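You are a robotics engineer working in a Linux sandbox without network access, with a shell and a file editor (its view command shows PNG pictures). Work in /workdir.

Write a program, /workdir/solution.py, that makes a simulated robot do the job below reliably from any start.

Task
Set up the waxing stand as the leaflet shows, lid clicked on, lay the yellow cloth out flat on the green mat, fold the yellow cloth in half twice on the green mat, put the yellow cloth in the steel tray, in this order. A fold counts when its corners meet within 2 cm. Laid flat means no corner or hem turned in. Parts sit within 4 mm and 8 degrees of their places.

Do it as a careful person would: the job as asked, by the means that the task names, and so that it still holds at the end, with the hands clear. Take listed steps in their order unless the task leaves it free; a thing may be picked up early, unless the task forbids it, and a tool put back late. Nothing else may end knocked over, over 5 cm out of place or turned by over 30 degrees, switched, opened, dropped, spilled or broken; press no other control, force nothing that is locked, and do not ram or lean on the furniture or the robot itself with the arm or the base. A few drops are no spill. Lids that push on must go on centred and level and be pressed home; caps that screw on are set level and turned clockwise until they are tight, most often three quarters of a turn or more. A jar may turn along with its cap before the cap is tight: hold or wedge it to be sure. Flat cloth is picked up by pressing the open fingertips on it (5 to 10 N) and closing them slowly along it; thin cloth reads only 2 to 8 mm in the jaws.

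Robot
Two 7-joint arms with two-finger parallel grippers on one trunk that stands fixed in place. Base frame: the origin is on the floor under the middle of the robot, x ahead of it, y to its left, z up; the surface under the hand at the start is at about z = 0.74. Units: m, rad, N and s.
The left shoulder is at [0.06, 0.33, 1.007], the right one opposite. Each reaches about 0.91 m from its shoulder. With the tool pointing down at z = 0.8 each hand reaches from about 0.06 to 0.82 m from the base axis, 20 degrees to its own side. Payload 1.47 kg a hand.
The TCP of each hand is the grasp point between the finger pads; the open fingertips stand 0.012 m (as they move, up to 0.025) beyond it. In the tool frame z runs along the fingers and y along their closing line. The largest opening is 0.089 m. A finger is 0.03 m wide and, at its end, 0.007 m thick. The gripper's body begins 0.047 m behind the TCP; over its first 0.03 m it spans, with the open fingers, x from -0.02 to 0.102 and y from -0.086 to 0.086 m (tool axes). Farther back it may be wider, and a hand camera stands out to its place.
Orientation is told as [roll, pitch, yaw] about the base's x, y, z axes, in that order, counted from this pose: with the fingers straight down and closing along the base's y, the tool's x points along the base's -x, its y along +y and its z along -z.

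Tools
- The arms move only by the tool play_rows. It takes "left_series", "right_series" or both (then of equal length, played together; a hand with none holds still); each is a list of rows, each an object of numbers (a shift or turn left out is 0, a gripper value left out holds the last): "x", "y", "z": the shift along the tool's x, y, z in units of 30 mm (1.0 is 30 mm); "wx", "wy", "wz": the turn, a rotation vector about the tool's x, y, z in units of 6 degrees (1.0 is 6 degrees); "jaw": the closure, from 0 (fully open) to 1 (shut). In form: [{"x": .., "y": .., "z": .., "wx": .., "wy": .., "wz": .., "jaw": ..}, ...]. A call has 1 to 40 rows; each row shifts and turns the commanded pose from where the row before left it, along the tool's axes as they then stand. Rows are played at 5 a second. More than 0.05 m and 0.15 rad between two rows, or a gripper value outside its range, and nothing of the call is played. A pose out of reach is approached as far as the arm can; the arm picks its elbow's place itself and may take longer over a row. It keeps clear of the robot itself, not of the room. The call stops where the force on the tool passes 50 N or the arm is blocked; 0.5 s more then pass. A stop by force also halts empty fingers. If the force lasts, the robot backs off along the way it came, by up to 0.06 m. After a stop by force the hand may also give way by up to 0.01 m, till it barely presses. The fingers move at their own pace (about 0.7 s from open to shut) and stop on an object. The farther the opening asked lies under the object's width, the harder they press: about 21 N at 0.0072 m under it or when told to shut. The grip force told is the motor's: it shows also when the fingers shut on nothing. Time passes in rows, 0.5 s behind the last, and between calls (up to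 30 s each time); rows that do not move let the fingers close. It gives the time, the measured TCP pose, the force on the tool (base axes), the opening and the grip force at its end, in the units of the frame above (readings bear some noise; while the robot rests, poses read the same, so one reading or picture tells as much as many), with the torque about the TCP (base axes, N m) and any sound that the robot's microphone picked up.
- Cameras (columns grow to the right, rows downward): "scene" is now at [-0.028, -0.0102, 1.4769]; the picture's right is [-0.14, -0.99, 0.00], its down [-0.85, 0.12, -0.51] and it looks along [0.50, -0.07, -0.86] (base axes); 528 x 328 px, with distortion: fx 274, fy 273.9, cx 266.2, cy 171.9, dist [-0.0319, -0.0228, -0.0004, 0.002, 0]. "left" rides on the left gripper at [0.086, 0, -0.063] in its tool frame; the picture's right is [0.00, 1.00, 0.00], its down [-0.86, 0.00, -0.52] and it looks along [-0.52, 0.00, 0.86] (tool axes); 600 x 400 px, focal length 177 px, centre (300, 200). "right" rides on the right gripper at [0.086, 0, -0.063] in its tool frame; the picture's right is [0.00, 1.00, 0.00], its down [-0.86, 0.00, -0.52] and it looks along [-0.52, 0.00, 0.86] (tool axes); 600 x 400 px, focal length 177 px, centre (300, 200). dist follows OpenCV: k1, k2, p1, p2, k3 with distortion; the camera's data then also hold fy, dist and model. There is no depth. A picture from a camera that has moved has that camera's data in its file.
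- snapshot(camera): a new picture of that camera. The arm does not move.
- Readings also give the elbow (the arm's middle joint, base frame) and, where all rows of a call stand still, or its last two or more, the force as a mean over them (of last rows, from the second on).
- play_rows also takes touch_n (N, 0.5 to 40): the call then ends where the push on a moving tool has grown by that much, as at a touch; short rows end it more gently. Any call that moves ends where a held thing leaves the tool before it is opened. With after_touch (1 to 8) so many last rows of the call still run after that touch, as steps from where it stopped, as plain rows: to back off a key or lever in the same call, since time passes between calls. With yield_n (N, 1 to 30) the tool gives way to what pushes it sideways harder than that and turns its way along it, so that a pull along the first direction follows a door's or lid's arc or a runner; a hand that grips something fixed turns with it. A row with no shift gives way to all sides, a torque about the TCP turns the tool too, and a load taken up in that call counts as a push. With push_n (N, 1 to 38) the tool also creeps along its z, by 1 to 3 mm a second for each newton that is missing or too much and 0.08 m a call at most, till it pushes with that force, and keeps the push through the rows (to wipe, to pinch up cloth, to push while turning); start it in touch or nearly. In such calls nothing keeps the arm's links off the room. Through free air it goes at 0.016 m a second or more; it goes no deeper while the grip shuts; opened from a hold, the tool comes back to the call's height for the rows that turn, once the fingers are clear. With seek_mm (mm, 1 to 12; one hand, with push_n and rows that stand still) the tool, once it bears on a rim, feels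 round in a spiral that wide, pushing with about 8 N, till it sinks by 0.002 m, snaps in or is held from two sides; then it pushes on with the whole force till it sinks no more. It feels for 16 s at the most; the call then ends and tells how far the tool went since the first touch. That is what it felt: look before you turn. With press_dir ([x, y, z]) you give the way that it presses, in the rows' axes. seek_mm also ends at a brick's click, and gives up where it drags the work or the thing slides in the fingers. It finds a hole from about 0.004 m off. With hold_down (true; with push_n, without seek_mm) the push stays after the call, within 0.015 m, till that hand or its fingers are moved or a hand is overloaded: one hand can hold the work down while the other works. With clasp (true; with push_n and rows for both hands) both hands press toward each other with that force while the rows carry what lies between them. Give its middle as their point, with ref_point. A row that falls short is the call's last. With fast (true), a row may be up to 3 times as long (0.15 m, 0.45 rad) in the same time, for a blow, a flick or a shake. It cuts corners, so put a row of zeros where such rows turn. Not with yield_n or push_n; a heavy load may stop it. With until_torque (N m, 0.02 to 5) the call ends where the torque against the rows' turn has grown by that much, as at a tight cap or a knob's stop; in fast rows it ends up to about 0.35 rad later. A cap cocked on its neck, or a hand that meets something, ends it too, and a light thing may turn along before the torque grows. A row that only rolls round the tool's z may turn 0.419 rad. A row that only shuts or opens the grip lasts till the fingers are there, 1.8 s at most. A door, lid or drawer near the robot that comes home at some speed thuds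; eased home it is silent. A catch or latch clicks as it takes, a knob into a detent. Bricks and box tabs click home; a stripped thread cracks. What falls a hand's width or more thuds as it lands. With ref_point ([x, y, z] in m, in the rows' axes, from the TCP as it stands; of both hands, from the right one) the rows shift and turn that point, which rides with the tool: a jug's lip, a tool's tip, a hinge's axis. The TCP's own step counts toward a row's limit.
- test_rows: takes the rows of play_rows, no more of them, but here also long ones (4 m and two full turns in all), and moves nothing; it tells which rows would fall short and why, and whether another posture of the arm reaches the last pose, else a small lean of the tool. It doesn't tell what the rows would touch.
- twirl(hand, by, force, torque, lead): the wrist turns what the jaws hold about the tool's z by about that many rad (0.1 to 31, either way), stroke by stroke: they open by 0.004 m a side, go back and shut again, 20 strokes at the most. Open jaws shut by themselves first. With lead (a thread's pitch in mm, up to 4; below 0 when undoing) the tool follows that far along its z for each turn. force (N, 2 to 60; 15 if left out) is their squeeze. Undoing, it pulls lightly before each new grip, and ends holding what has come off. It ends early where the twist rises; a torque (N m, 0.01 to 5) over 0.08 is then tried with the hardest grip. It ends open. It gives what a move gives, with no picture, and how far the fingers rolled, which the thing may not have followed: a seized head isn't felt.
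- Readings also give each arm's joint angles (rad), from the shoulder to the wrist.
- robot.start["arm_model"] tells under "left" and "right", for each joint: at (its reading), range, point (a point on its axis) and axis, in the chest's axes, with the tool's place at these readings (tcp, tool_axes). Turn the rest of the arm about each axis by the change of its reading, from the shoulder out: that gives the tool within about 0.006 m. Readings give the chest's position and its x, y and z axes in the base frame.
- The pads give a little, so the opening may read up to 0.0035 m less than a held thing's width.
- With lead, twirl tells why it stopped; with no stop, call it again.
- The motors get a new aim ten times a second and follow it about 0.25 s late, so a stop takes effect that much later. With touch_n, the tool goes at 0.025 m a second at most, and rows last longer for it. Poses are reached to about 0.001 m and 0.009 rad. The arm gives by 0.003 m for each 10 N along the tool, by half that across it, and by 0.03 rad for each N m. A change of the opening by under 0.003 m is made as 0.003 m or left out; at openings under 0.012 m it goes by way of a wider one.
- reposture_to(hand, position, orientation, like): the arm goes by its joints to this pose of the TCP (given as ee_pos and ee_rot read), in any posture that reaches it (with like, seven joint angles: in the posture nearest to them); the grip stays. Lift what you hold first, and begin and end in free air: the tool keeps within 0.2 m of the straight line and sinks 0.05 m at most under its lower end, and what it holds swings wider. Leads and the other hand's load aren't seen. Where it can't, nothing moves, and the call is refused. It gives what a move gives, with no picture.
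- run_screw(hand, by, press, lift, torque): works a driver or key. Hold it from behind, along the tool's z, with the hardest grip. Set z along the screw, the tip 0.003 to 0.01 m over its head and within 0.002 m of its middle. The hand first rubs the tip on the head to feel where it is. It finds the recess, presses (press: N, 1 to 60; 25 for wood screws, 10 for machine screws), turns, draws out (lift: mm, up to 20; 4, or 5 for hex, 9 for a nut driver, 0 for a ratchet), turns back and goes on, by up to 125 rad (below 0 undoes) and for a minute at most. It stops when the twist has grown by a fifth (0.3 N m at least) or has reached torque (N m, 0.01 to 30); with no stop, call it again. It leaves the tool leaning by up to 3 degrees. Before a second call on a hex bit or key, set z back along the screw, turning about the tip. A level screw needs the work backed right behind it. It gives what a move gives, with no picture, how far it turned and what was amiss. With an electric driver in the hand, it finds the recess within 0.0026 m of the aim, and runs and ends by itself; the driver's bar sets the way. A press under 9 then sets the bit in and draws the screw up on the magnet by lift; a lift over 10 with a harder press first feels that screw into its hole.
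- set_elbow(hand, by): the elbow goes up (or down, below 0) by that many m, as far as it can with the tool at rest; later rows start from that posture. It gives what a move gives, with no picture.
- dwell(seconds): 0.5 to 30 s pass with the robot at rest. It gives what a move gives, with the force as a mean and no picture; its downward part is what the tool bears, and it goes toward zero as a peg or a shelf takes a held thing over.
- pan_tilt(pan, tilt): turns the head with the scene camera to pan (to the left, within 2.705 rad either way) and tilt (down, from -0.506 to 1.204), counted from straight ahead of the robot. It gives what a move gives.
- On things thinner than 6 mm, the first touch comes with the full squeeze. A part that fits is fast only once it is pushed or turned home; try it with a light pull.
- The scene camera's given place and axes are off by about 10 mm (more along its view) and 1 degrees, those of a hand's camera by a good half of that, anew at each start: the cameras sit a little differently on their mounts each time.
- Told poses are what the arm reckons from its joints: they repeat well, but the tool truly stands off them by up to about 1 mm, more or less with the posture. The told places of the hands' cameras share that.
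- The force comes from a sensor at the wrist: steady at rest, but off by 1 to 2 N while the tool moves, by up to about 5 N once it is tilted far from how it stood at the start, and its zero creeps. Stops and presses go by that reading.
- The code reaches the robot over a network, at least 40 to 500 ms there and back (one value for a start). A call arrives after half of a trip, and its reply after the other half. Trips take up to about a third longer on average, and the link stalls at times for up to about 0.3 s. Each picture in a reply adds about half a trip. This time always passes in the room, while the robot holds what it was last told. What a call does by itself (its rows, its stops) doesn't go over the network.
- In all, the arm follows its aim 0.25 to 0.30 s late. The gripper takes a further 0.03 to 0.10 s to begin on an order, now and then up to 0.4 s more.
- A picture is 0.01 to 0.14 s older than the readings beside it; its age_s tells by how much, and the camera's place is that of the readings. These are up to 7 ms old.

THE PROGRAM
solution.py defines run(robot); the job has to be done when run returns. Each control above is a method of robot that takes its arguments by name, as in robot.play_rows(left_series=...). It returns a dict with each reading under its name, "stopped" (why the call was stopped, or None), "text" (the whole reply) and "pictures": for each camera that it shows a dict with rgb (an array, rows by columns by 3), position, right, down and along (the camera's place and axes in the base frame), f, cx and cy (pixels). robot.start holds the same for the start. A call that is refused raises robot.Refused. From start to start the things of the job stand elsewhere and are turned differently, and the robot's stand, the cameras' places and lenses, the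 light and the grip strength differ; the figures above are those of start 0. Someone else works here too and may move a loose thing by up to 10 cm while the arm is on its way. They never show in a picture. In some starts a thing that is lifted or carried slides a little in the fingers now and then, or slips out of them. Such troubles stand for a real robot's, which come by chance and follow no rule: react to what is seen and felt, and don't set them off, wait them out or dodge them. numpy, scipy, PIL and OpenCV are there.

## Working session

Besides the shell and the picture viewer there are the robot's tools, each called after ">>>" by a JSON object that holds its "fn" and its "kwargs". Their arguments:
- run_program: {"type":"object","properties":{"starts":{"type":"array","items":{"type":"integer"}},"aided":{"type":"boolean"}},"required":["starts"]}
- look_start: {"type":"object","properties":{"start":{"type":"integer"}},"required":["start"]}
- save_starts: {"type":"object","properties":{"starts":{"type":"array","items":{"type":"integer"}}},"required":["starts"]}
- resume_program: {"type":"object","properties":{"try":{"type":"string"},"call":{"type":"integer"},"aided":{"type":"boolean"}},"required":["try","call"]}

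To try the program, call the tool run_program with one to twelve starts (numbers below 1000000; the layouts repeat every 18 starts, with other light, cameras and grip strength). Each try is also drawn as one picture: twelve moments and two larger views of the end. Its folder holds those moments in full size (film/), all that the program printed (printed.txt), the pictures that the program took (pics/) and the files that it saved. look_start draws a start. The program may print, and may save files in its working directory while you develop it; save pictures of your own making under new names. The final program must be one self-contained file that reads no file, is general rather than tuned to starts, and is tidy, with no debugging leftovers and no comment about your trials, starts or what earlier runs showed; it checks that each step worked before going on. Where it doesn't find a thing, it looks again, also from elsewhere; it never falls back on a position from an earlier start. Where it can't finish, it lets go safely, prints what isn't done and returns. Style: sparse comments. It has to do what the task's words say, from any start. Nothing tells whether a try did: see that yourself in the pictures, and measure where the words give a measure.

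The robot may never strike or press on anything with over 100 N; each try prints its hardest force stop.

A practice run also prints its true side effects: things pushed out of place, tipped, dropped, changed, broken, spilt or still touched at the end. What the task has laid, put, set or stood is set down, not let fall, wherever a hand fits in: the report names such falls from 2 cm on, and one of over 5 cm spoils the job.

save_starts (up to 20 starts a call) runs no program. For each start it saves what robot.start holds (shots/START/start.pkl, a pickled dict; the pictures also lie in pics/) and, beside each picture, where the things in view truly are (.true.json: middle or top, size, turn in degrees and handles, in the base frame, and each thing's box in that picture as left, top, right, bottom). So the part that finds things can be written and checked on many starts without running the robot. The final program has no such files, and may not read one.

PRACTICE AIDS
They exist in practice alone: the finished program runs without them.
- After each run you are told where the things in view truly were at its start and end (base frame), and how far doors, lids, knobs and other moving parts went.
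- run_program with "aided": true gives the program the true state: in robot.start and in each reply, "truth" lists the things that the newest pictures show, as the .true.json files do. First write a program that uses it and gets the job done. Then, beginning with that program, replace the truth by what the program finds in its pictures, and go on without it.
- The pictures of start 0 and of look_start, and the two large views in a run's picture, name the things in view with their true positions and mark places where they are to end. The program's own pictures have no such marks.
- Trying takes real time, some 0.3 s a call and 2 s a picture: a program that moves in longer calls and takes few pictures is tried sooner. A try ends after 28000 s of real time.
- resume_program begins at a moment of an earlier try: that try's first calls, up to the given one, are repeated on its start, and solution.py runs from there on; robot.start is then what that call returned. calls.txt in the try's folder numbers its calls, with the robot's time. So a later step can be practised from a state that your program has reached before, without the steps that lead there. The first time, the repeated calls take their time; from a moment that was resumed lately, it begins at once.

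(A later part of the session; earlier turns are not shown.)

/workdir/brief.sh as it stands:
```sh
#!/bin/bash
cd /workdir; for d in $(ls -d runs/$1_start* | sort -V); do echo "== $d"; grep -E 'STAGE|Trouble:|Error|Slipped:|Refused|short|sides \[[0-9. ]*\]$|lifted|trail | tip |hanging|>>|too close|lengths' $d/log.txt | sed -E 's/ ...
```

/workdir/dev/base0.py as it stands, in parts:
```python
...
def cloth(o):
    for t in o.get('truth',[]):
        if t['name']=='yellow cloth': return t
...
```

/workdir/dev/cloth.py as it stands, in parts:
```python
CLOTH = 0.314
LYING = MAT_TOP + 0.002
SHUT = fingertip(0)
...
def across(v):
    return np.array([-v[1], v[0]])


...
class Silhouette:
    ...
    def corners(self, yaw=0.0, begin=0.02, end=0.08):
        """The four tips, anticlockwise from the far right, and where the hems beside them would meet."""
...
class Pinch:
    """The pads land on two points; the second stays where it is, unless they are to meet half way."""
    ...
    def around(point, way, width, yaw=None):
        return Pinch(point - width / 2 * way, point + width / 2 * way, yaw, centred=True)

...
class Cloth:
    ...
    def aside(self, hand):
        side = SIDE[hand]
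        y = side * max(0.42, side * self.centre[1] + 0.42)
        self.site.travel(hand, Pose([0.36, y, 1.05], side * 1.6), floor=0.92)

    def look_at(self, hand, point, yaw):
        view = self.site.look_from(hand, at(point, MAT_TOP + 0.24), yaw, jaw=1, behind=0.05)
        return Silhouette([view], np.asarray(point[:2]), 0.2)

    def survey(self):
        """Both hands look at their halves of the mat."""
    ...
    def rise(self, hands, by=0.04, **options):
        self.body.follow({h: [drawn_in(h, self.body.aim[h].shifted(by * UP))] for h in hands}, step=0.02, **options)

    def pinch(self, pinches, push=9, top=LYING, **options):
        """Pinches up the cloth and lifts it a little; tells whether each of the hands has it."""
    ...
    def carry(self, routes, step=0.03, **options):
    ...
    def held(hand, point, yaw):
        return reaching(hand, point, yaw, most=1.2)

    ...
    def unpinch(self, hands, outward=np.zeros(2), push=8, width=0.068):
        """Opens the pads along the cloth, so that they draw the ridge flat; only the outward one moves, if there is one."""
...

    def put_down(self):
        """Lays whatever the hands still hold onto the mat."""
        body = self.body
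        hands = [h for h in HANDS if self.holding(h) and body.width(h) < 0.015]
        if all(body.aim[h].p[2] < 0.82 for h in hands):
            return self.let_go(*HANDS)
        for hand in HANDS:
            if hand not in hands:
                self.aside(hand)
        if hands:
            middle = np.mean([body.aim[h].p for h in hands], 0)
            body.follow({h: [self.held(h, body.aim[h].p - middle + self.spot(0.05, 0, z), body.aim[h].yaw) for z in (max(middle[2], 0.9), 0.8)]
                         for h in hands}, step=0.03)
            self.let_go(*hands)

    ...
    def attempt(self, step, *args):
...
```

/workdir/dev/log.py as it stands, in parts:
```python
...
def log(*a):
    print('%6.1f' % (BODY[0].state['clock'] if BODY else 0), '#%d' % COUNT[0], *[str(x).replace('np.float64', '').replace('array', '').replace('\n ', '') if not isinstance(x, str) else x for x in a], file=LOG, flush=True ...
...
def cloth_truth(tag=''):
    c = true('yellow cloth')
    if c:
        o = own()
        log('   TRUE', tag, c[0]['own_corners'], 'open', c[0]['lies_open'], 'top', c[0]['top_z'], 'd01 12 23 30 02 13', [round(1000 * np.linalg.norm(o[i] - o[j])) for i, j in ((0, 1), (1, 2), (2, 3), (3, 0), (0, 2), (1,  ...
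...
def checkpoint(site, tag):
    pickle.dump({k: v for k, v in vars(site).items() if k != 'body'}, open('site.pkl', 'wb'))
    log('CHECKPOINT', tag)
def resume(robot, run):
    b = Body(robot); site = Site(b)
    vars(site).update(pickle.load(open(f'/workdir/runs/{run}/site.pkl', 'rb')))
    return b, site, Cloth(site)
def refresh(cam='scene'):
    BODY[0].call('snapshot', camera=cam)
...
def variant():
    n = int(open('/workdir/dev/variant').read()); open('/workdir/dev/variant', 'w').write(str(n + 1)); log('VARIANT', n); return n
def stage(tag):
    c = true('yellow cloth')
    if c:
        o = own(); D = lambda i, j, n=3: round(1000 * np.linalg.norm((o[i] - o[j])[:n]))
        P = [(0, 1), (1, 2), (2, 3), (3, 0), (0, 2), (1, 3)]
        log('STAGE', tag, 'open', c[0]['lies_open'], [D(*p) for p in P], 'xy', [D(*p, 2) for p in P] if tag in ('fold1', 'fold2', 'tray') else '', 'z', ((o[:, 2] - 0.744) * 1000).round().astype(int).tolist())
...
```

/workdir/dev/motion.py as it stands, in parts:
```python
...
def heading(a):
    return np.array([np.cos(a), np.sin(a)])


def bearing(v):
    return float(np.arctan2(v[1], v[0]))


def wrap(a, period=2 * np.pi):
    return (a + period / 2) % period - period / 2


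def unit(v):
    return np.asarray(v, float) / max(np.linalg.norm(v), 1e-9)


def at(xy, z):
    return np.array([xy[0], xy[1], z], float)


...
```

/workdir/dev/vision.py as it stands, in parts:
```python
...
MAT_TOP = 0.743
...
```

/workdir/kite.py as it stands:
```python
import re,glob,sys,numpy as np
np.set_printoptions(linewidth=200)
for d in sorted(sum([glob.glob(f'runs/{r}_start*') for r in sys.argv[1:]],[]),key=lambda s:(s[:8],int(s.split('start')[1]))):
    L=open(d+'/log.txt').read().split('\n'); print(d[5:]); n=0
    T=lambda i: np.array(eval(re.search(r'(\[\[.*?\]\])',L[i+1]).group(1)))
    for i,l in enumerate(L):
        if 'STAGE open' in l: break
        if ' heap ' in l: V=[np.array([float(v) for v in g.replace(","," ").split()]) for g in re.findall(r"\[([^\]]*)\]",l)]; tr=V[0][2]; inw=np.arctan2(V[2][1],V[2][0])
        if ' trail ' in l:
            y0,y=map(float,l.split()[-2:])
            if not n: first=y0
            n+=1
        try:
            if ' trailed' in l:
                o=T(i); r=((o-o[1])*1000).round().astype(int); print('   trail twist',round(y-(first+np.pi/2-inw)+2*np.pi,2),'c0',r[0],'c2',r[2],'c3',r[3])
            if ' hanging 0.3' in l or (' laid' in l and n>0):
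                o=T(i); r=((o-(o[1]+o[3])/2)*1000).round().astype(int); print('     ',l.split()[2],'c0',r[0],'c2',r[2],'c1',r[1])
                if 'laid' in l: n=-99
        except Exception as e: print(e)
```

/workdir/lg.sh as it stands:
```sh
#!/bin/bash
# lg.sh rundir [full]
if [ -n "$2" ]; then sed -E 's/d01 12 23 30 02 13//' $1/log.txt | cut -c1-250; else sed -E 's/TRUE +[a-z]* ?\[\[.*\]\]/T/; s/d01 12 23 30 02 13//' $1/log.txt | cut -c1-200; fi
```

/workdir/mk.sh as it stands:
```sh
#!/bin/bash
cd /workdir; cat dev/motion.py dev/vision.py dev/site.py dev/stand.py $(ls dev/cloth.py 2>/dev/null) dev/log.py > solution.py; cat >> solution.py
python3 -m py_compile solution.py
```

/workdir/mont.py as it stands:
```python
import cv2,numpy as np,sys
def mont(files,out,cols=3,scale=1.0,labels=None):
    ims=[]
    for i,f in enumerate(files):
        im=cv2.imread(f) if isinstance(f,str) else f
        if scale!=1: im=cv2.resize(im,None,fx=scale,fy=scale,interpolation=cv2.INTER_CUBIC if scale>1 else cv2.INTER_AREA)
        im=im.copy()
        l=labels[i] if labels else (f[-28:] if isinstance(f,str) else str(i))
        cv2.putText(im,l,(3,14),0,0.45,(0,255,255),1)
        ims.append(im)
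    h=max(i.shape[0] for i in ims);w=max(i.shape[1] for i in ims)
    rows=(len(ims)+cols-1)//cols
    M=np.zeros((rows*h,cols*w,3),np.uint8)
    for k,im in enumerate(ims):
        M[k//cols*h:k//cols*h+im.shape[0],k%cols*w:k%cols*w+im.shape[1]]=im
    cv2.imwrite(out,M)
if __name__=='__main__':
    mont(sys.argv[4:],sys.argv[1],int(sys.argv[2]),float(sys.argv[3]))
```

```bash
cd /workdir; for r in 103 104; do ./lg.sh runs/${r}_start9 1; done; python3 - <<'E'
import cv2,numpy as np,glob
from mont import mont
ims=[]
for r in ('103','104'):
  for f in sorted(glob.glob(f'runs/{r}_start9/pics/*right.png'))[-3:]:
    im=cv2.imread(f)[0:340,110:490].astype(float); im=np.clip(im*220/np.percentile(im,97),0,255).astype(np.uint8)
    ims.append(cv2.resize(im,None,fx=1.4,fy=1.4,interpolation=cv2.INTER_CUBIC))
mont(ims,'v/a.png',3,1.0)
E
```

```text
 256.4 #0 CHECKPOINT 
 258.1 #3 survey 0.263 True blunt [8. 3. 3. 7.] sides [153. 157. 160. 147.]
 258.1 #3    TRUE  [[0.384, -0.049, 0.744], [0.385, -0.046, 0.745], [0.385, -0.05, 0.746], [0.385, -0.056, 0.744]] open 0.26 top 0.761  [3, 4, 6, 7, 2, 10]
 266.7 #8 tray [ 0.417  -0.462  -0.1237] 0.47533321976661685 [([0.418, -0.461, 0.752], -98.0)]
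 266.7 #8 VARIANT 0
 266.7 #8 stow [ 0.4547 -0.2107] [ 0.4634 -0.0507]
 277.4 #12 pinched [(([ 0.4564, -0.1957,  0.7699]), ([0. , 0.1]), 0.0081)]
 278.3 #13    >> play_rows ['stopped in row 3 (right hand): the held thing left the tool; the commanded pose is now the measured one']
 278.3 #13 lifted [0.0]
 278.3 #13    TRUE  [[0.384, -0.046, 0.744], [0.386, -0.045, 0.745], [0.384, -0.05, 0.747], [0.385, -0.056, 0.744]] open 0.25 top 0.759  [2, 6, 7, 10, 5, 11]
 282.1 #15   imbalance [0.83] [(7.9)]
 283.5 #16   imbalance [1.] [(6.5)]
 284.9 #17   imbalance [0.95] [(7.2)]
 286.4 #18   imbalance [0.42] [(7.1)]
 287.8 #19   imbalance [0.32] [(6.7)]
 293.4 #21 pinched [(([ 0.4584, -0.1928,  0.7705]), ([0.  , 0.04]), 0.0025)]
 294.6 #22 lifted [0.0025]
 294.6 #22    TRUE  [[0.384, -0.047, 0.744], [0.388, -0.048, 0.746], [0.39, -0.069, 0.747], [0.385, -0.056, 0.744]] open 0.25 top 0.773  [5, 21, 14, 9, 23, 9]
 294.6 #23    TRUE held [[0.384, -0.047, 0.744], [0.388, -0.048, 0.746], [0.39, -0.069, 0.747], [0.385, -0.056, 0.744]] open 0.25 top 0.773  [5, 21, 14, 9, 23, 9]
 302.4 #28    TRUE down [[0.354, -0.369, 0.746], [0.358, -0.37, 0.747], [0.345, -0.396, 0.747], [0.356, -0.371, 0.745]] open 0.25 top 0.775  [4, 29, 27, 3, 28, 3]
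 308.2 #32 STAGE tray open 0.27 [5, 29, 27, 4, 28, 3] xy [5, 29, 27, 4, 28, 2] z [2, 3, 3, 1]
 256.4 #0 CHECKPOINT 
 258.1 #3 survey 0.262 True blunt [8. 2. 3. 7.] sides [153. 157. 160. 148.]
 258.1 #3    TRUE  [[0.384, -0.049, 0.744], [0.385, -0.046, 0.745], [0.385, -0.05, 0.746], [0.385, -0.056, 0.744]] open 0.26 top 0.761  [3, 4, 6, 7, 2, 10]
 266.6 #8 tray [ 0.417  -0.462  -0.1237] 0.4811487808823586 [([0.418, -0.461, 0.752], -98.0)]
 266.6 #8 VARIANT 1
 266.6 #8 stow [ 0.4545 -0.2107] [ 0.4636 -0.0509]
 276.9 #11   imbalance [0.25] [(7.2)]
 278.3 #12   imbalance [0.34] [(7.2)]
 279.7 #13   imbalance [-0.29] [(6.4)]
 281.2 #14   imbalance [-0.39] [(6.7)]
 282.6 #15   imbalance [-0.34] [(6.4)]
 292.0 #17 pinched [(([ 0.4562, -0.1983,  0.7703]), ([0., 0.]), 0.0067)]
 293.8 #18 lifted [0.0017]
 293.8 #18    TRUE  [[0.385, -0.049, 0.744], [0.386, -0.048, 0.745], [0.383, -0.062, 0.746], [0.385, -0.057, 0.744]] open 0.24 top 0.775  [2, 14, 6, 8, 13, 9]
 293.8 #19    TRUE held [[0.385, -0.049, 0.744], [0.386, -0.048, 0.745], [0.383, -0.062, 0.746], [0.385, -0.057, 0.744]] open 0.24 top 0.775  [2, 14, 6, 8, 13, 9]
 301.7 #24    TRUE down [[0.36, -0.362, 0.745], [0.362, -0.361, 0.746], [0.364, -0.378, 0.748], [0.359, -0.371, 0.745]] open 0.25 top 0.777  [2, 17, 9, 9, 17, 10]
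 303.8 #25    TRUE down [[0.36, -0.362, 0.745], [0.362, -0.361, 0.746], [0.364, -0.378, 0.748], [0.359, -0.371, 0.745]] open 0.25 top 0.779  [2, 17, 9, 9, 17, 10]
 306.5 #26   imbalance [0.77] [(5.7)]
 307.9 #27   imbalance [-1.] [(5.0)]
 309.3 #28   imbalance [0.16] [(5.4)]
 312.1 #29    TRUE opened [[0.36, -0.365, 0.745], [0.362, -0.363, 0.746], [0.367, -0.376, 0.748], [0.359, -0.373, 0.745]] open 0.26 top 0.768  [3, 14, 9, 8, 13, 10]
 317.6 #32 STAGE tray open 0.26 [3, 14, 9, 8, 13, 10] xy [3, 14, 9, 8, 13, 10] z [1, 2, 4, 1]
```

View /workdir/v/a.png

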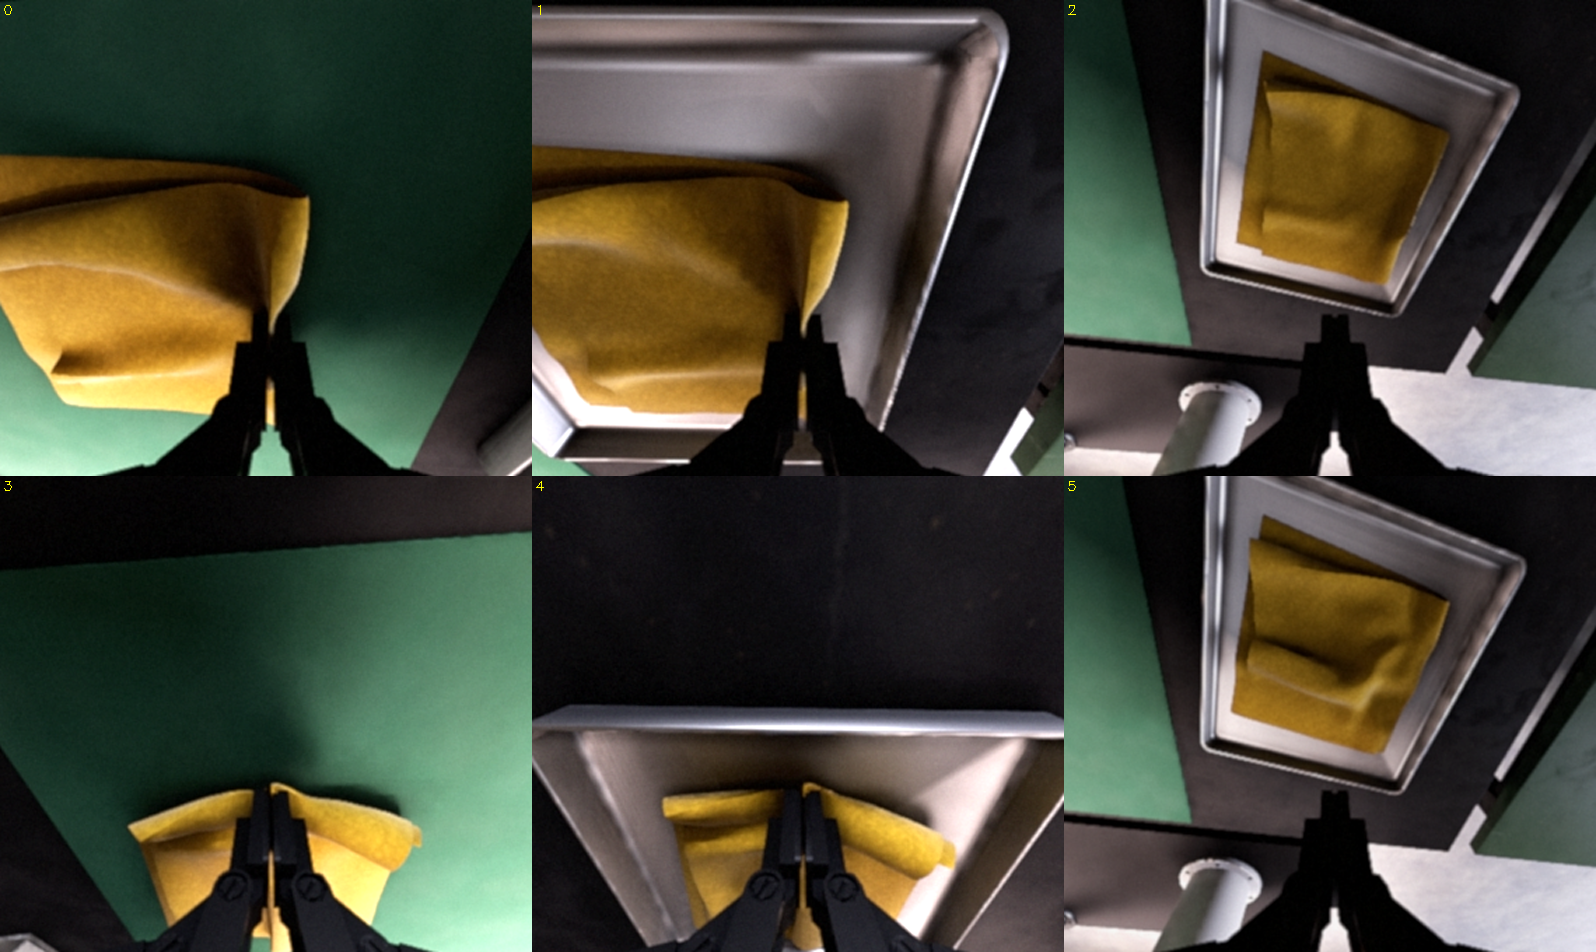

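```bash
cd /workdir; python3 - <<'E'
s=open('dev/cloth.py').read()
a=s.index("    def put_down(")
s=s[:a]+'''    def stow2(self, seen, inset=0.027):
        """Takes the folded cloth by its closed corner and draws it over the rim into the tray."""
        body, hand = self.body, 'right'
        meets = seen.corners(begin=0.015, end=0.07)[1]
        inward = unit(meets[2] - meets[0])
        log('stow', meets[0], inward)
        if not self.pinch({hand: Pinch.around(meets[0] + inset * inward, across(inward), 0.035, -1.25 * np.pi)}, push=7, top=LYING + 0.004):
            return False
        refresh(hand); cloth_truth('held')
        here = body.aim[hand]
        ahead = bearing(self.tray[:2] - seen.centre) + 0.2
        way = heading(ahead + wrap(self.tray[2] + np.pi / 4 - ahead, np.pi / 2))
        yaw = here.yaw + wrap(bearing(way) - bearing(-inward))
        end = self.tray[:2] + (CLOTH / 8 ** 0.5 - inset) * way
        path = ((-0.27, 0.05), (-0.17, 0.055), (-0.02, 0.045), (0, 0.008))
        self.carry({hand: [self.held(hand, at(end + s * way, MAT_TOP + SHUT + z), yaw) for s, z in path]}, step=0.015)
        refresh(hand); cloth_truth('down')
        self.unpinch([hand], push=5, width=0.045)
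        self.rise([hand], 0.06)
        return True

'''+s[a:]
open('dev/cloth.py','w').write(s)
E
cat > dev/run_x.py <<'E'
@guarded
def run(robot):
    b,site,c=resume(robot,'098_start9'); checkpoint(site,'')
    seen=c.survey(); c.tray=np.array([0.418,-0.461,-0.124])
    c.aside('left')
    if variant()%2: c.attempt(c.stow2,seen)
    else: c.attempt(c.stow,seen,0.031)
    c.look_at('right',c.tray,-3); stage('tray')
E
echo 0 > dev/variant; ./mk.sh < dev/run_x.py
cat > last3.py <<'E'
import cv2,numpy as np,glob,sys
from mont import mont
ims=[]
for r in sys.argv[2:]:
  for f in sorted(glob.glob(f'runs/{r}_start*/pics/*right.png'),key=lambda f:int(f.split('/')[-1].split('_')[0]))[-int(sys.argv[1]):]:
    im=cv2.imread(f)[0:340,110:490].astype(float); im=np.clip(im*220/np.percentile(im,97),0,255).astype(np.uint8)
    ims.append(cv2.resize(im,None,fx=1.2,fy=1.2,interpolation=cv2.INTER_CUBIC))
mont(ims,'v/a.png',max(3,int(sys.argv[1])),1.0)
E
```

```text
(no output)
```

>>> {"fn": "resume_program", "kwargs": {"try": "102_start9", "call": 137, "aided": true}}

```text
start 9: the program ran to its end; ended at 290 s after 21 calls; force stops 0; side effects: none; picture: runs/105_start9/film.png
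truly, at the start (base frame, m): wax pot middle [0.485, 0.148, 0.769], turned -152.0 degrees; felt dauber middle [0.293, 0.392, 0.777], turned 164.0 degrees; billet rest middle [0.426, 0.244, 0.767], turned 126.0 degrees; billet rest middle [0.558, 0.216, 0.767], turned 167.0 degrees; sample billet middle [0.392, 0.393, 0.752], turned 78.0 degrees; pot lid middle [0.371, 0.15, 0.748], turned 165.0 degrees; yellow cloth middle [0.448, -0.466, 0.763], its own corners [[0.429, -0.427, 0.745], [0.38, -0.544, 0.774], [0.447, -0.49, 0.774], [0.566, -0.39, 0.741]], 28% lying open; green mat top [0.385, -0.105, 0.743], turned -90.0 degrees; leaflet middle [0.729, 0.172, 0.873], turned -80.0 degrees; steel tray middle [0.418, -0.461, 0.752], turned -98.0 degrees
truly, at the end (base frame, m): wax pot middle [0.485, 0.148, 0.769], turned -152.0 degrees; felt dauber middle [0.293, 0.392, 0.777], turned 164.0 degrees; billet rest middle [0.426, 0.244, 0.767], turned 126.0 degrees; billet rest middle [0.558, 0.216, 0.767], turned 167.0 degrees; sample billet middle [0.392, 0.393, 0.752], turned 78.0 degrees; pot lid middle [0.371, 0.15, 0.748], turned 165.0 degrees; yellow cloth middle [0.415, -0.461, 0.747], its own corners [[0.347, -0.376, 0.745], [0.348, -0.376, 0.746], [0.341, -0.387, 0.747], [0.348, -0.382, 0.745]], 27% lying open; green mat top [0.385, -0.105, 0.743], turned -90.0 degrees; wax tray top [0.418, -0.461, 0.744], turned -98.0 degrees; steel tray middle [0.418, -0.461, 0.752], turned -98.0 degrees
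```

>>> {"fn": "resume_program", "kwargs": {"try": "102_start9", "call": 137, "aided": true}}

```text
start 9: the program ran to its end; ended at 307 s after 25 calls; force stops 0; side effects: none; picture: runs/106_start9/film.png
truly, at the start (base frame, m): wax pot middle [0.485, 0.148, 0.769], turned -152.0 degrees; felt dauber middle [0.293, 0.392, 0.777], turned 164.0 degrees; billet rest middle [0.426, 0.244, 0.767], turned 126.0 degrees; billet rest middle [0.558, 0.216, 0.767], turned 167.0 degrees; sample billet middle [0.392, 0.393, 0.752], turned 78.0 degrees; pot lid middle [0.371, 0.15, 0.748], turned 165.0 degrees; yellow cloth middle [0.448, -0.466, 0.763], its own corners [[0.429, -0.427, 0.745], [0.38, -0.544, 0.774], [0.447, -0.49, 0.774], [0.566, -0.39, 0.741]], 28% lying open; green mat top [0.385, -0.105, 0.743], turned -90.0 degrees; leaflet middle [0.729, 0.172, 0.873], turned -80.0 degrees; steel tray middle [0.418, -0.461, 0.752], turned -98.0 degrees
truly, at the end (base frame, m): wax pot middle [0.485, 0.148, 0.769], turned -152.0 degrees; felt dauber middle [0.293, 0.392, 0.777], turned 164.0 degrees; billet rest middle [0.426, 0.244, 0.767], turned 126.0 degrees; billet rest middle [0.558, 0.216, 0.767], turned 167.0 degrees; sample billet middle [0.392, 0.393, 0.752], turned 78.0 degrees; pot lid middle [0.371, 0.15, 0.748], turned 165.0 degrees; yellow cloth middle [0.438, -0.453, 0.749], its own corners [[0.389, -0.355, 0.746], [0.398, -0.358, 0.747], [0.389, -0.37, 0.747], [0.388, -0.355, 0.745]], 26% lying open; green mat top [0.385, -0.105, 0.743], turned -90.0 degrees; wax tray top [0.418, -0.461, 0.744], turned -98.0 degrees; steel tray middle [0.418, -0.461, 0.752], turned -98.0 degrees
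```

```bash
cd /workdir; for r in 105 106; do ./lg.sh runs/${r}_start9 1 | grep -v imbal; done; python3 last3.py 3 105 106
```

```text
 256.4 #0 CHECKPOINT 
 258.1 #3 survey 0.262 True blunt [8. 2. 3. 7.] sides [153. 157. 160. 148.]
 258.1 #3    TRUE  [[0.384, -0.049, 0.744], [0.385, -0.046, 0.745], [0.385, -0.05, 0.746], [0.385, -0.056, 0.744]] open 0.26 top 0.761  [3, 4, 6, 7, 2, 10]
 262.9 #5 VARIANT 0
 262.9 #5 stow [ 0.4545 -0.2107] [ 0.4636 -0.0509]
 273.4 #9 pinched [(([ 0.457 , -0.1831,  0.7697]), ([0.01, 0.08]), 0.0095)]
 275.8 #11 lifted [0.0084]
 275.8 #11    TRUE  [[0.384, -0.047, 0.744], [0.386, -0.045, 0.745], [0.384, -0.049, 0.746], [0.384, -0.056, 0.744]] open 0.23 top 0.781  [3, 5, 7, 9, 3, 11]
 275.8 #12    TRUE held [[0.384, -0.047, 0.744], [0.386, -0.045, 0.745], [0.384, -0.049, 0.746], [0.384, -0.056, 0.744]] open 0.23 top 0.781  [3, 5, 7, 9, 3, 11]
 283.8 #17    TRUE down [[0.346, -0.376, 0.745], [0.348, -0.376, 0.746], [0.341, -0.387, 0.747], [0.348, -0.382, 0.745]] open 0.25 top 0.772  [2, 13, 9, 6, 12, 6]
 289.5 #21 STAGE tray open 0.27 [1, 13, 9, 6, 13, 6] xy [1, 13, 9, 6, 13, 6] z [1, 2, 3, 1]
 256.4 #0 CHECKPOINT 
 258.1 #3 survey 0.262 True blunt [8. 2. 3. 7.] sides [153. 157. 160. 148.]
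 258.1 #3    TRUE  [[0.384, -0.049, 0.744], [0.385, -0.046, 0.745], [0.385, -0.05, 0.746], [0.385, -0.056, 0.744]] open 0.26 top 0.761  [3, 4, 6, 7, 2, 10]
 262.9 #5 VARIANT 1
 262.9 #5 stow [ 0.5314 -0.2178] [-0.6541  0.7564]
 279.6 #9 pinched [(([ 0.5151, -0.1973,  0.7697]), ([0.  , 0.01]), 0.0031)]
 280.8 #10 lifted [0.0028]
 280.8 #10    TRUE  [[0.388, -0.053, 0.744], [0.392, -0.051, 0.745], [0.392, -0.054, 0.746], [0.387, -0.058, 0.744]] open 0.24 top 0.771  [5, 3, 7, 5, 5, 9]
 280.8 #11    TRUE held [[0.388, -0.053, 0.744], [0.392, -0.051, 0.745], [0.392, -0.054, 0.746], [0.387, -0.058, 0.744]] open 0.24 top 0.771  [5, 3, 7, 5, 5, 9]
 290.9 #16    TRUE down [[0.395, -0.351, 0.747], [0.405, -0.355, 0.747], [0.394, -0.364, 0.748], [0.394, -0.351, 0.746]] open 0.24 top 0.774  [11, 14, 13, 1, 13, 12]
 293.1 #17    TRUE down [[0.394, -0.352, 0.746], [0.404, -0.356, 0.747], [0.394, -0.365, 0.748], [0.393, -0.352, 0.745]] open 0.24 top 0.773  [11, 13, 13, 1, 13, 12]
 301.3 #21    TRUE opened [[0.39, -0.355, 0.746], [0.399, -0.358, 0.747], [0.39, -0.371, 0.747], [0.389, -0.355, 0.745]] open 0.25 top 0.772  [10, 16, 16, 1, 16, 11]
 306.7 #25 STAGE tray open 0.26 [10, 15, 15, 1, 15, 11] xy [9, 15, 15, 1, 15, 10] z [2, 3, 3, 1]
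```

View /workdir/v/a.png

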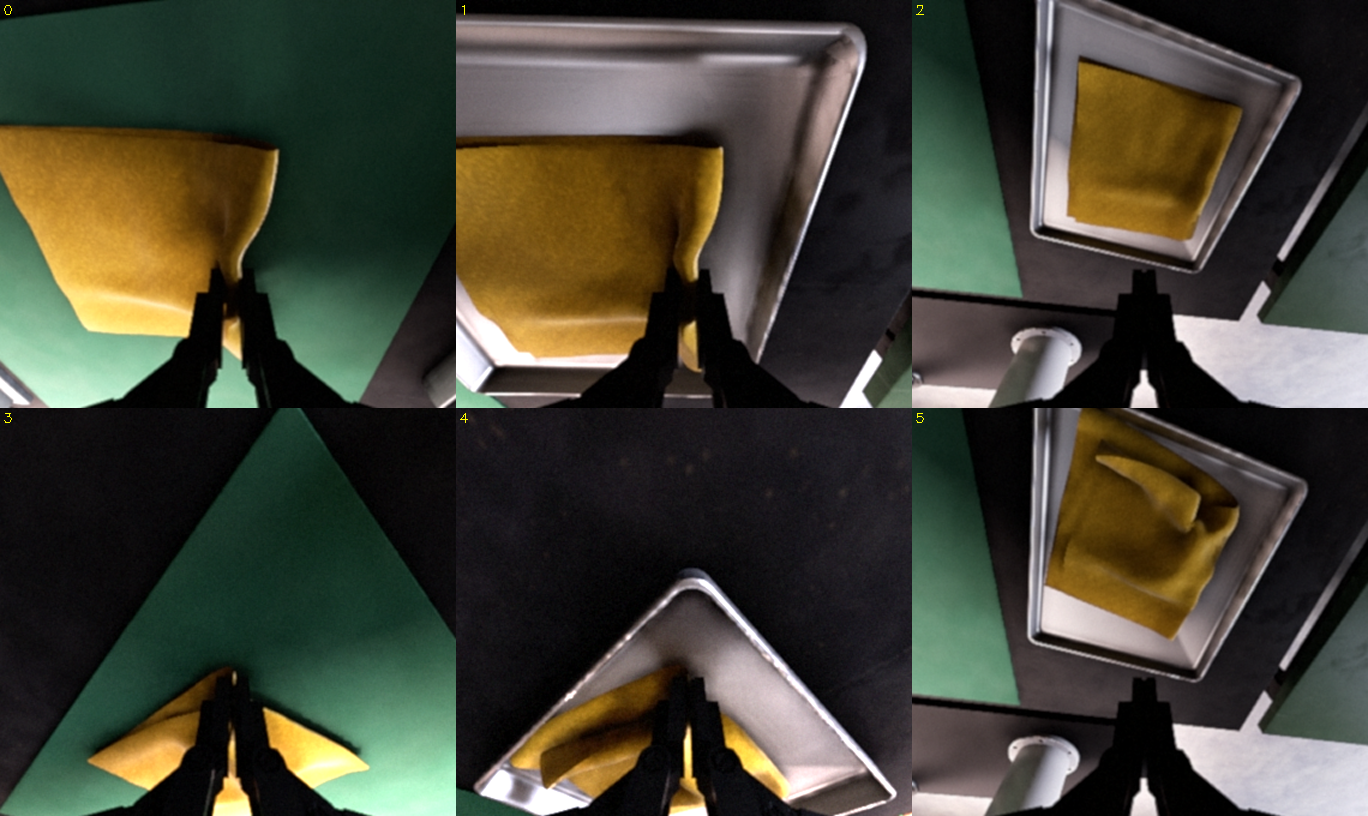

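```bash
cd /workdir; cat dev/run_tail.py; for d in $(ls -d runs/097_start* | sort -V); do echo -n "${d:14}: "; grep -E ' trail | tip ' $d/log.txt | sed -E 's/^ *[0-9.]+ #[0-9]+ //; s/tip \[.*\] (True|False) \[/\1 [/; s/trail [-0-9.]+ /|/' | tr '\n' ' '; echo; done; python3 kite.py 097 | head -70
```

```text
@guarded
def run(robot):
    b,site,c=calibrated(robot)
    k=[0,1,2,3,8,9,10,11,12,13,15,17].index(START[0])
    P=np.pi
    seq=[[1.4+P,0.8+P,1.4],[1.4,1.4+P,1.4],[2.0+P,1.4+P,0.8],[2.2,1.4,1.4+P]][k%4]
    c.aside('left')
    inward=c.take_heap()
    base=b.aim['right'].yaw+np.pi/2-bearing(inward)
    def peek(c):
        p=b.aim['right'].p
        site.travel('left',Pose([p[0],p[1]+0.2,0.95],np.pi/2,(0,-1.0)),floor=0.95)
        refresh('left'); log('peek',p[:2]); cloth_truth()
        c.aside('left')
    HOOK.append(peek)
    for twist in seq:
        tail=c.trail(base+twist)
        seen=c.look_at('left',tail,np.pi/2)
        if seen: c.corner_pinch('left',seen,[0,1],0)
        c.aside('left')
0: |-1.0 True [120, 88] |-1.6 True [112, 128] |-4.14 True [128, 72] 
1: |-4.15 True [60, 148] |-1.01 True [120, 112] |-4.15 True [64, 140] 
2: |-0.39 False [8, 8] |-0.99 False [8, 8] |-4.73 True [112, 100] 
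3: |-3.37 True [136, 80] |-4.17 True [148, 96] |-1.03 True [136, 108] 
8: |-0.99 True [128, 148] |-1.59 True [124, 136] |-4.14 True [72, 136] 
9: |-4.14 False [84, 68] |-0.99 True [124, 120] |-4.14 True [116, 136] 
10: |-0.39 True [128, 148] |-0.99 True [120, 104] |-4.73 True [76, 128] 
11: |-3.35 False [104, 96] |-4.15 True [80, 132] |-1.01 True [116, 148] 
12: |-1.0 True [92, 124] |-1.6 True [88, 104] |-4.15 False [132, 80] 
13: |-4.17 False [12, 8] |-1.03 True [92, 136] |-4.17 False [8, 8] 
15: |-0.38 True [116, 148] |-0.98 True [128, 136] |-4.73 True [96, 128] 
17: |-3.35 True [120, 64] |-4.15 True [148, 84] |-1.01 True [148, 124] 
097_start0
   trail twist 4.55 c0 [  -3 -160    0] c2 [ 14 -77   0] c3 [ -40 -317   39]
   trail twist 3.95 c0 [  11 -149   -2] c2 [ 38 -76   0] c3 [  -3 -288   46]
   trail twist 1.41 c0 [-182 -135    0] c2 [ -46 -106    5] c3 [ -17 -335   53]
097_start1
   trail twist 1.4 c0 [ -57 -100    4] c2 [ -44 -112    0] c3 [ -45 -355   37]
   trail twist 4.54 c0 [ -19 -140    1] c2 [ 22 -81   0] c3 [ -35 -318   37]
   trail twist 1.4 c0 [-230 -139   12] c2 [ -73 -148   -3] c3 [ -55 -352   37]
097_start2
   trail twist 5.14 c0 [  32 -120  -17] c2 [-72 -81 -24] c3 [ -28 -330   15]
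   trail twist 4.54 c0 [  52 -131  -10] c2 [ -8 -86 -14] c3 [  16 -316   25]
   trail twist 0.8 c0 [ 131 -125    0] c2 [  46 -122    0] c3 [  52 -385   42]
097_start3
   trail twist 2.2 c0 [ -63 -148    3] c2 [  18 -123    0] c3 [  45 -321   45]
   trail twist 1.4 c0 [ -50 -140    1] c2 [  -7 -128   -1] c3 [  46 -374   50]
   trail twist 4.54 c0 [  66 -133    0] c2 [124 -73   3] c3 [  26 -306   38]
097_start8
   trail twist 4.55 c0 [ -66 -140    2] c2 [  1 -82   2] c3 [ -79 -318   38]
   trail twist 3.95 c0 [ -32 -155   -4] c2 [ 69 -82   1] c3 [ -18 -289   45]
   trail twist 1.4 c0 [-232 -145    0] c2 [-144 -129    0] c3 [ -88 -356   36]
097_start9
   trail twist 1.39 c0 [  14 -133   17] c2 [  -2 -102    0] c3 [  31 -336   49]
   trail twist 4.54 c0 [ -41 -162   -3] c2 [-67 -81  17] c3 [ -72 -322   40]
   trail twist 1.39 c0 [ -21 -143    0] c2 [ 76 -94   7] c3 [  61 -330   51]
097_start10
   trail twist 5.14 c0 [ -69 -148   -1] c2 [-132  -93   -1] c3 [ -80 -346   35]
   trail twist 4.54 c0 [ -31 -147   -1] c2 [-38 -72   6] c3 [ -38 -315   36]
   trail twist 0.8 c0 [  -8 -108   20] c2 [  -5 -121    0] c3 [ -23 -381   44]
097_start11
   trail twist 2.19 c0 [ -78 -128   -6] c2 [  -3 -119    3] c3 [  65 -299   41]
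   trail twist 1.39 c0 [ -81 -102    7] c2 [-107 -118    0] c3 [ -61 -356   35]
   trail twist 4.53 c0 [-105 -130   -5] c2 [-49 -88  11] c3 [-106 -310   30]
097_start12
   trail twist 4.55 c0 [   4 -133    0] c2 [ -4 -80   0] c3 [ -47 -318   45]
   trail twist 3.95 c0 [  12 -134   -2] c2 [ 33 -76  -2] c3 [ -11 -285   46]
   trail twist 1.4 c0 [ -77 -153    0] c2 [ -10 -153   10] c3 [  18 -361   33]
097_start13
   trail twist 1.4 c0 [-76 -92   4] c2 [-49 -92   0] c3 [ -39 -324   47]
   trail twist 4.54 c0 [  46 -146   -1] c2 [ 46 -73   9] c3 [  13 -306   37]
   trail twist 1.4 c0 [-86 -96   4] c2 [-53 -96  -1] c3 [ -43 -326   52]
097_start15
   trail twist 5.15 c0 [-101 -129    0] c2 [-182 -102    0] c3 [-122 -350   50]
   trail twist 4.55 c0 [ -24 -135   -2] c2 [-35 -87  -2] c3 [ -59 -333   50]
   trail twist 0.8 c0 [  57 -131   24] c2 [ -97 -147    0] c3 [   2 -383   48]
097_start17
   trail twist 2.2 c0 [ -20 -138    0] c2 [  91 -134    0] c3 [  94 -314   60]
   trail twist 1.4 c0 [ -30 -141    0] c2 [  23 -135    0] c3 [  71 -369   58]
   trail twist 4.54 c0 [  99 -128   -9] c2 [ 83 -77  -4] c3 [   4 -305   31]
```

```bash
cd /workdir; python3 kite.py 098 | cut -c1-110; ./brief.sh 098 | cut -c1-330 | grep -v "iron\|fold" | head -70
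```

```text
098_start0
   trail twist 4.53 c0 [-145 -126    0] c2 [-101  -78    4] c3 [-137 -317   46]
   trail twist 0.8 c0 [ 149 -126    0] c2 [  17 -134    0] c3 [  88 -363   51]
      hanging c0 [  19   21 -116] c2 [  10  -28 -180] c1 [-10 195  -1]
      laid c0 [118  16 -37] c2 [176 -40 -36] c1 [-11 196  -3]
098_start1
   trail twist 4.53 c0 [   7 -166    7] c2 [ 48 -63   0] c3 [  -4 -311   41]
      hanging c0 [  49  -48 -142] c2 [ 61  68 -27] c1 [ 17 174  11]
      laid c0 [-91 -52 -32] c2 [ 27  68 -35] c1 [ 17 171  11]
098_start2
   trail twist 4.54 c0 [ -71 -139    0] c2 [-48 -79   0] c3 [ -89 -320   38]
      hanging c0 [  41  -34 -127] c2 [   1  -25 -189] c1 [ 17 164   4]
      laid c0 [-87 -32 -28] c2 [-196  -46  -28] c1 [ 17 165   4]
098_start3
   trail twist 4.53 c0 [  35 -158    8] c2 [ 72 -58   0] c3 [  34 -302   38]
   trail twist 0.8 c0 [-78 -92 -11] c2 [-109 -105  -14] c3 [ -97 -359   24]
   trail twist 3.98 c0 [  36 -142   -2] c2 [180 -65   2] c3 [  60 -269   41]
   trail twist 1.4 c0 [-116 -150    0] c2 [ -21 -131   -4] c3 [  -1 -333   54]
      hanging c0 [-112  -29 -139] c2 [  12  -18 -173] c1 [-20 188   5]
      laid c0 [-209  -40  -34] c2 [-155  -19  -44] c1 [-21 188   1]
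098_start8
   trail twist 4.53 c0 [  51 -161    2] c2 [ 83 -58   0] c3 [  38 -303   35]
   trail twist 0.8 c0 [-92 -92  -1] c2 [-91 -91 -13] c3 [ -97 -346   20]
   trail twist 3.98 c0 [  53 -153    3] c2 [101 -49   1] c3 [  66 -266   43]
   trail twist 1.4 c0 [-145  -84   36] c2 [-94 -80  -4] c3 [ -72 -303   35]
   trail twist 4.78 c0 [  79 -146    3] c2 [106 -54   0] c3 [  61 -307   35]
      hanging c0 [  49  -21 -130] c2 [ 56 104   0] c1 [  0 158   5]
      laid c0 [-90 -28 -14] c2 [ 49 104 -10] c1 [  1 154   7]
098_start9
   trail twist 4.53 c0 [  36 -140   -3] c2 [ 55 -65  -2] c3 [  29 -308   34]
      hanging c0 [  53  -54 -157] c2 [ 62  67 -50] c1 [ 11 170  11]
      laid c0 [197 -64 -33] c2 [116  56 -33] c1 [ 11 168  13]
098_start10
   trail twist 4.53 c0 [  43 -142   -5] c2 [ 68 -55  -1] c3 [  45 -299   36]
   trail twist 0.79 c0 [-243 -137  -14] c2 [-112 -114  -15] c3 [-113 -361   22]
   trail twist 3.98 c0 [  96 -132    0] c2 [  2 -80   0] c3 [ -25 -285   49]
      hanging c0 [  55  -56 -135] c2 [   0  -30 -184] c1 [ 15 162   7]
      laid c0 [-91 -52 -35] c2 [-184  -54  -35] c1 [ 16 160   8]
098_start11
   trail twist 4.53 c0 [  29 -140   -3] c2 [ 55 -58   1] c3 [  32 -308   39]
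   trail twist 0.79 c0 [-230 -115  -13] c2 [-111  -99  -13] c3 [-119 -349   21]
   trail twist 3.98 c0 [  54 -125   13] c2 [ 38 -76  17] c3 [ -55 -301   40]
      hanging c0 [  85  -46 -123] c2 [   7  -27 -176] c1 [  7 168   9]
      laid c0 [-70 -39 -37] c2 [-174  -48  -37] c1 [  8 167   7]
098_start12
   trail twist 4.52 c0 [-112 -133   -2] c2 [-149  -79   11] c3 [-130 -304   38]
      hanging c0 [  39  -45 -140] c2 [ -16  -24 -178] c1 [ 14 173   9]
      laid c0 [-96 -45 -32] c2 [-182  -40  -31] c1 [ 14 170  10]
098_start13
   trail twist 4.53 c0 [ -90 -140   -1] c2 [-66 -79   8] c3 [-100 -313   39]
      hanging c0 [  30  -76 -159] c2 [  -6   -4 -164] c1 [ 13 174  12]
      laid c0 [200 -45 -40] c2 [165   1 -40] c1 [ 18 165  15]
098_start15
   trail twist 4.54 c0 [  52 -153   -1] c2 [101 -85   1] c3 [   6 -317   49]
      hanging c0 [  56  -42 -143] c2 [ 95  12 -93] c1 [ 14 182   8]
      laid c0 [-63 -44 -42] c2 [ -3  -4 -42] c1 [ 12 178   9]
098_start17
   trail twist 4.53 c0 [ -57 -140   -1] c2 [ 15 -85  -1] c3 [ -78 -319   38]
      hanging c0 [  43  -44 -132] c2 [  10  -11 -183] c1 [ 12 165   9]
      laid c0 [-96 -41 -30] c2 [-186  -37  -30] c1 [ 15 164  10]
== runs/098_start0
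#4 
   * roll 0.0;lifted [21];#17 trail -3.62 -1.03;tip False [128 8];#26 trail -1.03 -4.76;tip True [80 120];lifted [21];hanging 0.36;tip True [148 144];lifted [21];hanging 0.292;#87    >> play_rows ['stopped in row 2 (left hand): the held thing left the tool; the commanded pose is now the measured one'];#90 survey 0.988 True blunt
   * open_up open 0.96 [312 307 315 315 447 437];#90 short [ 7.  7. 15. 15.  3.] 2;#100 survey 0.995 True blunt [ 5. 10.  3.  4.] sides [305. 309. 314. 312.];#100 
== runs/098_start1
#5 
   * roll 0.8;lifted [21];#19 trail -2.76 -1.04;tip True [120 68];lifted [21];hanging 0.321;tip True [120 64];lifted [21];#58 
   * slipped open_up the hands are in the way of each other;#64 survey 0.282 True blunt [ 0. 23.  0.  8.] sides [314.  28. 239. 152.];#64 
   * open_up open 0.27 [240 85 270 132 232 315];lifted [84];#80 trail -5.07 -5.07;lifted [23];#105 trail -5.27 -4.11;tip True [112 144];lifted [21];hanging 0.348;tip True [148 96];lifted [21];hanging 0.292;#171 survey 0.861 True blunt [ 3.  5. 13. 14.] sides [305. 268. 316. 281.];#171 
   * open_up open 0.83 [279 303 280 305 414 412];<run_path>.Trouble: the cloth could not be laid flat;
== runs/098_start2
#4 
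   * roll 0.0;lifted [2];#18 trail -2.84 -0.98;tip True [148 136];lifted [2];hanging 0.317;tip True [148 148];lifted [2];hanging 0.292;#79    >> play_rows ['stopped in row 2 (left hand): the held thing left the tool; the commanded pose is now the measured one'];#82 survey 0.955 True blunt [ 3.  2. 11.  6.] sides [311. 306. 304. 
   * open_up open 0.94 [311 306 312 316 438 442];#82 short [12. 21. 22. 14.  3.] 2;#93 survey 0.966 True blunt [ 3.  3. 10.  5.] sides [311. 306. 303. 308.];#93 
== runs/098_start3
#4 
   * roll 0.8;lifted [2];#18 trail -3.03 -0.98;tip False [8 8];#27 trail -0.98 -4.71;tip False [108 80];#36 trail -4.71 -1.53;tip False [8 8];#45 trail -1.53 -4.11;tip True [88 100];lifted [25];hanging 0.36;tip True [108 88];lifted [2];hanging 0.292;#109    >> play_rows ['stopped in row 2 (right hand): the held thing left the to
   * open_up open 0.89 [314 275 222 277 439 313];#112 short [ 33.  24.  13.  30. 153.] 4;#121 survey 0.916 True blunt [4. 2. 5. 4.] sides [248. 276. 316. 320.];#121 
   * slipped open_up the hands are in the way of each other;#213 survey 0.277 True blunt [ 0.  0. 12.  0.] sides [269. 104. 199. 142.];#213 
   * open_up open 0.27 [109 267 148 141 233 125];<run_path>.Trouble: the cloth could not be laid flat;
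== runs/098_start8
#4 
   * roll 0.0;lifted [21];#17 trail -2.83 -1.03;tip False [12 8];#27 trail -1.03 -4.76;tip False [148 148];#36 trail -4.76 -1.58;tip False [24 8];#45 trail -1.58 -4.16;tip False [8 8];#54 trail -4.16 -0.78;tip False [8 8];lifted [21];hanging 0.3;tip True [92 64];lifted [21];#86 
   * slipped open_up the hands are in the way of each other;#92 survey 0.23 True blunt [15. 25. 22. 27.] sides [242.  88. 212. 123.];#92 
   * open_up open 0.23 [212 59 264 85 251 242];lifted [27];#103 trail -3.1 -3.1;lifted [21];#121 trail -2.44 -0.97;tip False [8 112];#130 trail -0.97 -4.71;tip False [72 8];#139 trail -4.71 -1.52;tip True [72 76];lifted [21];hanging 0.303;tip True [100 108];lifted [21];#174 
   * slipped open_up the hands are in the way of each other;#181 survey 0.384 True blunt [ 0.  0. 24.  0.] sides [299.  31. 257. 198.];#181 
   * open_up open 0.36 [261 247 170 131 41 308];<run_path>.Trouble: the cloth could not be laid flat;
== runs/098_start9
#4 
   * roll 0.8;lifted [2];#17 trail -3.26 -1.01;tip True [76 128];lifted [2];hanging 0.325;tip True [148 84];lifted [2];hanging 0.292;#79    >> play_rows ['stopped in row 2 (left hand): the held thing left the tool; the commanded pose is now the measured one'];#82 survey 1.01 True blunt [ 4. 10.  3.  3.] sides [314. 311. 313. 312
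   * open_up open 0.99 [314 315 316 314 447 443];#82 short [-2.  3.  8.  6.  6.] 4;lifted [2 2];#89   lengths left [141. 138.];#90   lengths right [141. 138.];#100 survey 0.533 True blunt [4. 3. 4. 2.] sides [320. 158. 319. 158.];#100 
== runs/098_start10
#4 
   * roll 0.0;lifted [2];#17 trail -3.15 -0.99;tip False [12 8];#26 trail -0.99 -4.73;tip False [96 148];#35 trail -4.73 -1.54;tip True [140 76];lifted [2];hanging 0.331;tip False [8 28];lifted [0.0];lifted [0.0];lifted [0.0];#93 
   * missed open_up;#101 survey 0.242 True blunt [ 9.  6. 11.  0.] sides [ 85. 168. 118. 220.];#101 
   * open_up open 0.24 [62 128 86 181 101 213];lifted [2];#112 trail -3.26 -3.26;lifted [24];#129 trail -2.61 -0.96;tip True [148 112];lifted [2];hanging 0.335;tip True [148 148];lifted [2];hanging 0.292;#186    >> play_rows ['stopped in row 2 (left hand): the held thing left the tool; the commanded pose is now the measured one'
   * open_up open 0.92 [291 301 309 307 428 426];#189 short [20. 20. 26. 25. 17.] 0;#199 survey 0.943 True blunt [ 8.  5. 10.  7.] sides [305. 308. 305. 290.];#199 
== runs/098_start11
#5 
   * roll 0.8;lifted [21];#19 trail -2.71 -1.01;tip False [8 8];#28 trail -1.01 -4.75;tip False [8 8];#37 trail -4.75 -1.56;tip True [88 116];lifted [21];hanging 0.326;tip False [8 12];lifted [23];hanging 0.292;#93 survey 0.436 True blunt [12. 20.  0. 27.] sides [274.  57. 322. 173.];#93 
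   * open_up open 0.41 [261 240 167 183 27 288];lifted [29];#111 trail -4.49 -4.49;lifted [52];#131 trail -5.08 -4.11;tip True [68 92];#143    >> play_rows ['left hand out of reach approached as far as the arm can: row 2 (row 2: the arm is stretched; short by 0.0 m;#144    >> play_rows ['left hand out of reach approached as far 
   * slipped open_up the hands are in the way of each other;#179 survey 0.374 True blunt [14. 19.  0. 11.] sides [330.  39. 272. 242.];#179 
   * open_up open 0.34 [274 280 224 238 26 307];<run_path>.Trouble: the cloth could not be laid flat;
== runs/098_start12
#5 
   * roll 0.0;lifted [19];#19 trail -2.52 -1.01;tip True [144 136];lifted [19];hanging 0.343;tip True [96 148];lifted [19];hanging 0.292;#77    >> play_rows ['stopped in row 2 (right hand): the held thing left the tool; the commanded pose is now the measured one'];#80 survey 0.947 True blunt [ 3.  2. 10. 12.] sides [314. 301. 30
   * open_up open 0.92 [304 304 308 316 438 433];#80 short [13. 27. 26. 18. 17.] 1;#93 survey 0.947 True blunt [ 4.  2. 10. 11.] sides [314. 309. 288. 306.];#93 
== runs/098_start13
#4 
   * roll 0.8;lifted [2];#16 trail -3.5 -1.04;tip True [148 72];lifted [16];hanging 0.326;tip True [148 60];lifted [2];#57 
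   * slipped open_up the hands are in the way of each other;#63 survey 0.487 True blunt [18. 26. 34. 16.] sides [306.  49. 299. 250.];#63 
   * open_up open 0.48 [303 143 241 245 162 331];lifted [2];#80 trail -5.21 -5.21;lifted [31];#103 trail -2.56 -0.97;tip False [8 8];#112 trail -0.97 -4.71;tip True [60 132];lifted [2];hanging 0.321;tip True [140 148];lifted [2];hanging 0.292;#180 survey 0.9 True blunt [ 5.  9. 16. 23.] sides [312. 293. 268. 290.];#180 
   * open_up open 0.87 [279 311 293 268 419 393];#180 short [ 21.  21.  14.  26. 147.] 4;#193 survey 0.903 True blunt [ 5.  9. 15. 23.] sides [310. 298. 267. 289.];#193 
== runs/098_start15
#4 
   * roll 0.0;lifted [2];#18 trail -3.3 -1.02;tip True [148 60];lifted [2];hanging 0.342;tip False [8 60];lifted [25];hanging 0.292;#80 survey 0.383 True blunt [27.  0. 12. 13.] sides [191. 112. 303. 252.];#80 
   * open_up open 0.37 [265 290 275 240 37 301];lifted [25];#98 trail -4.48 -4.48;lifted [2];#119 trail -2.58 -0.96;tip True [72 88];lifted [2];hanging 0.283;tip True [148 140];lifted [2];hanging 0.292;#174    >> play_rows ['stopped in row 2 (right hand): the held thing left the tool; the commanded pose is now the measured one']
   * open_up open 0.91 [299 295 311 311 437 423];#177 short [15. 29. 24. 15. 21.] 4;#186 survey 0.948 True blunt [ 5.  3.  9. 12.] sides [311. 295. 297. 308.];#186 
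== runs/098_start17
#4 
   * roll 0.8;lifted [2];#20 trail -2.88 -1.04;tip True [148 132];lifted [0.01];hanging 0.334;tip True [148 148];lifted [2];hanging 0.292;#82 survey 0.93 True blunt [2. 2. 6. 7.] sides [313. 308. 300. 300.];#82 
   * open_up open 0.91 [311 303 304 316 434 438];#82 short [13. 24. 31. 22. 13.] 2;#92 survey 0.944 True blunt [2. 3. 9. 8.] sides [312. 306. 297. 300.];#92 
   * slipped open_up the hands are in the way of each other;#181 survey 0.348 True blunt [ 0. 15. 22. 10.] sides [293.  60. 204. 188.];#181 
   * open_up open 0.34 [250 164 192 186 324 64];<run_path>.Trouble: the cloth could not be laid flat;
```

```bash
cd /workdir; python3 - <<'E'
import subprocess,cv2,re,glob
from mont import mont
ims=[]
for s,k in ((10,3),(11,3),(15,1),(13,1),(3,4),(1,1),(9,1),(2,1)):
    subprocess.run(f'python3 tv.py 1 1 0.16 tip {k} 098_{s}',shell=True); ims.append(cv2.imread('v/a.png'))
mont(ims,'v/a.png',4,0.95,['']*8)
E
```

```text
(no output)
```

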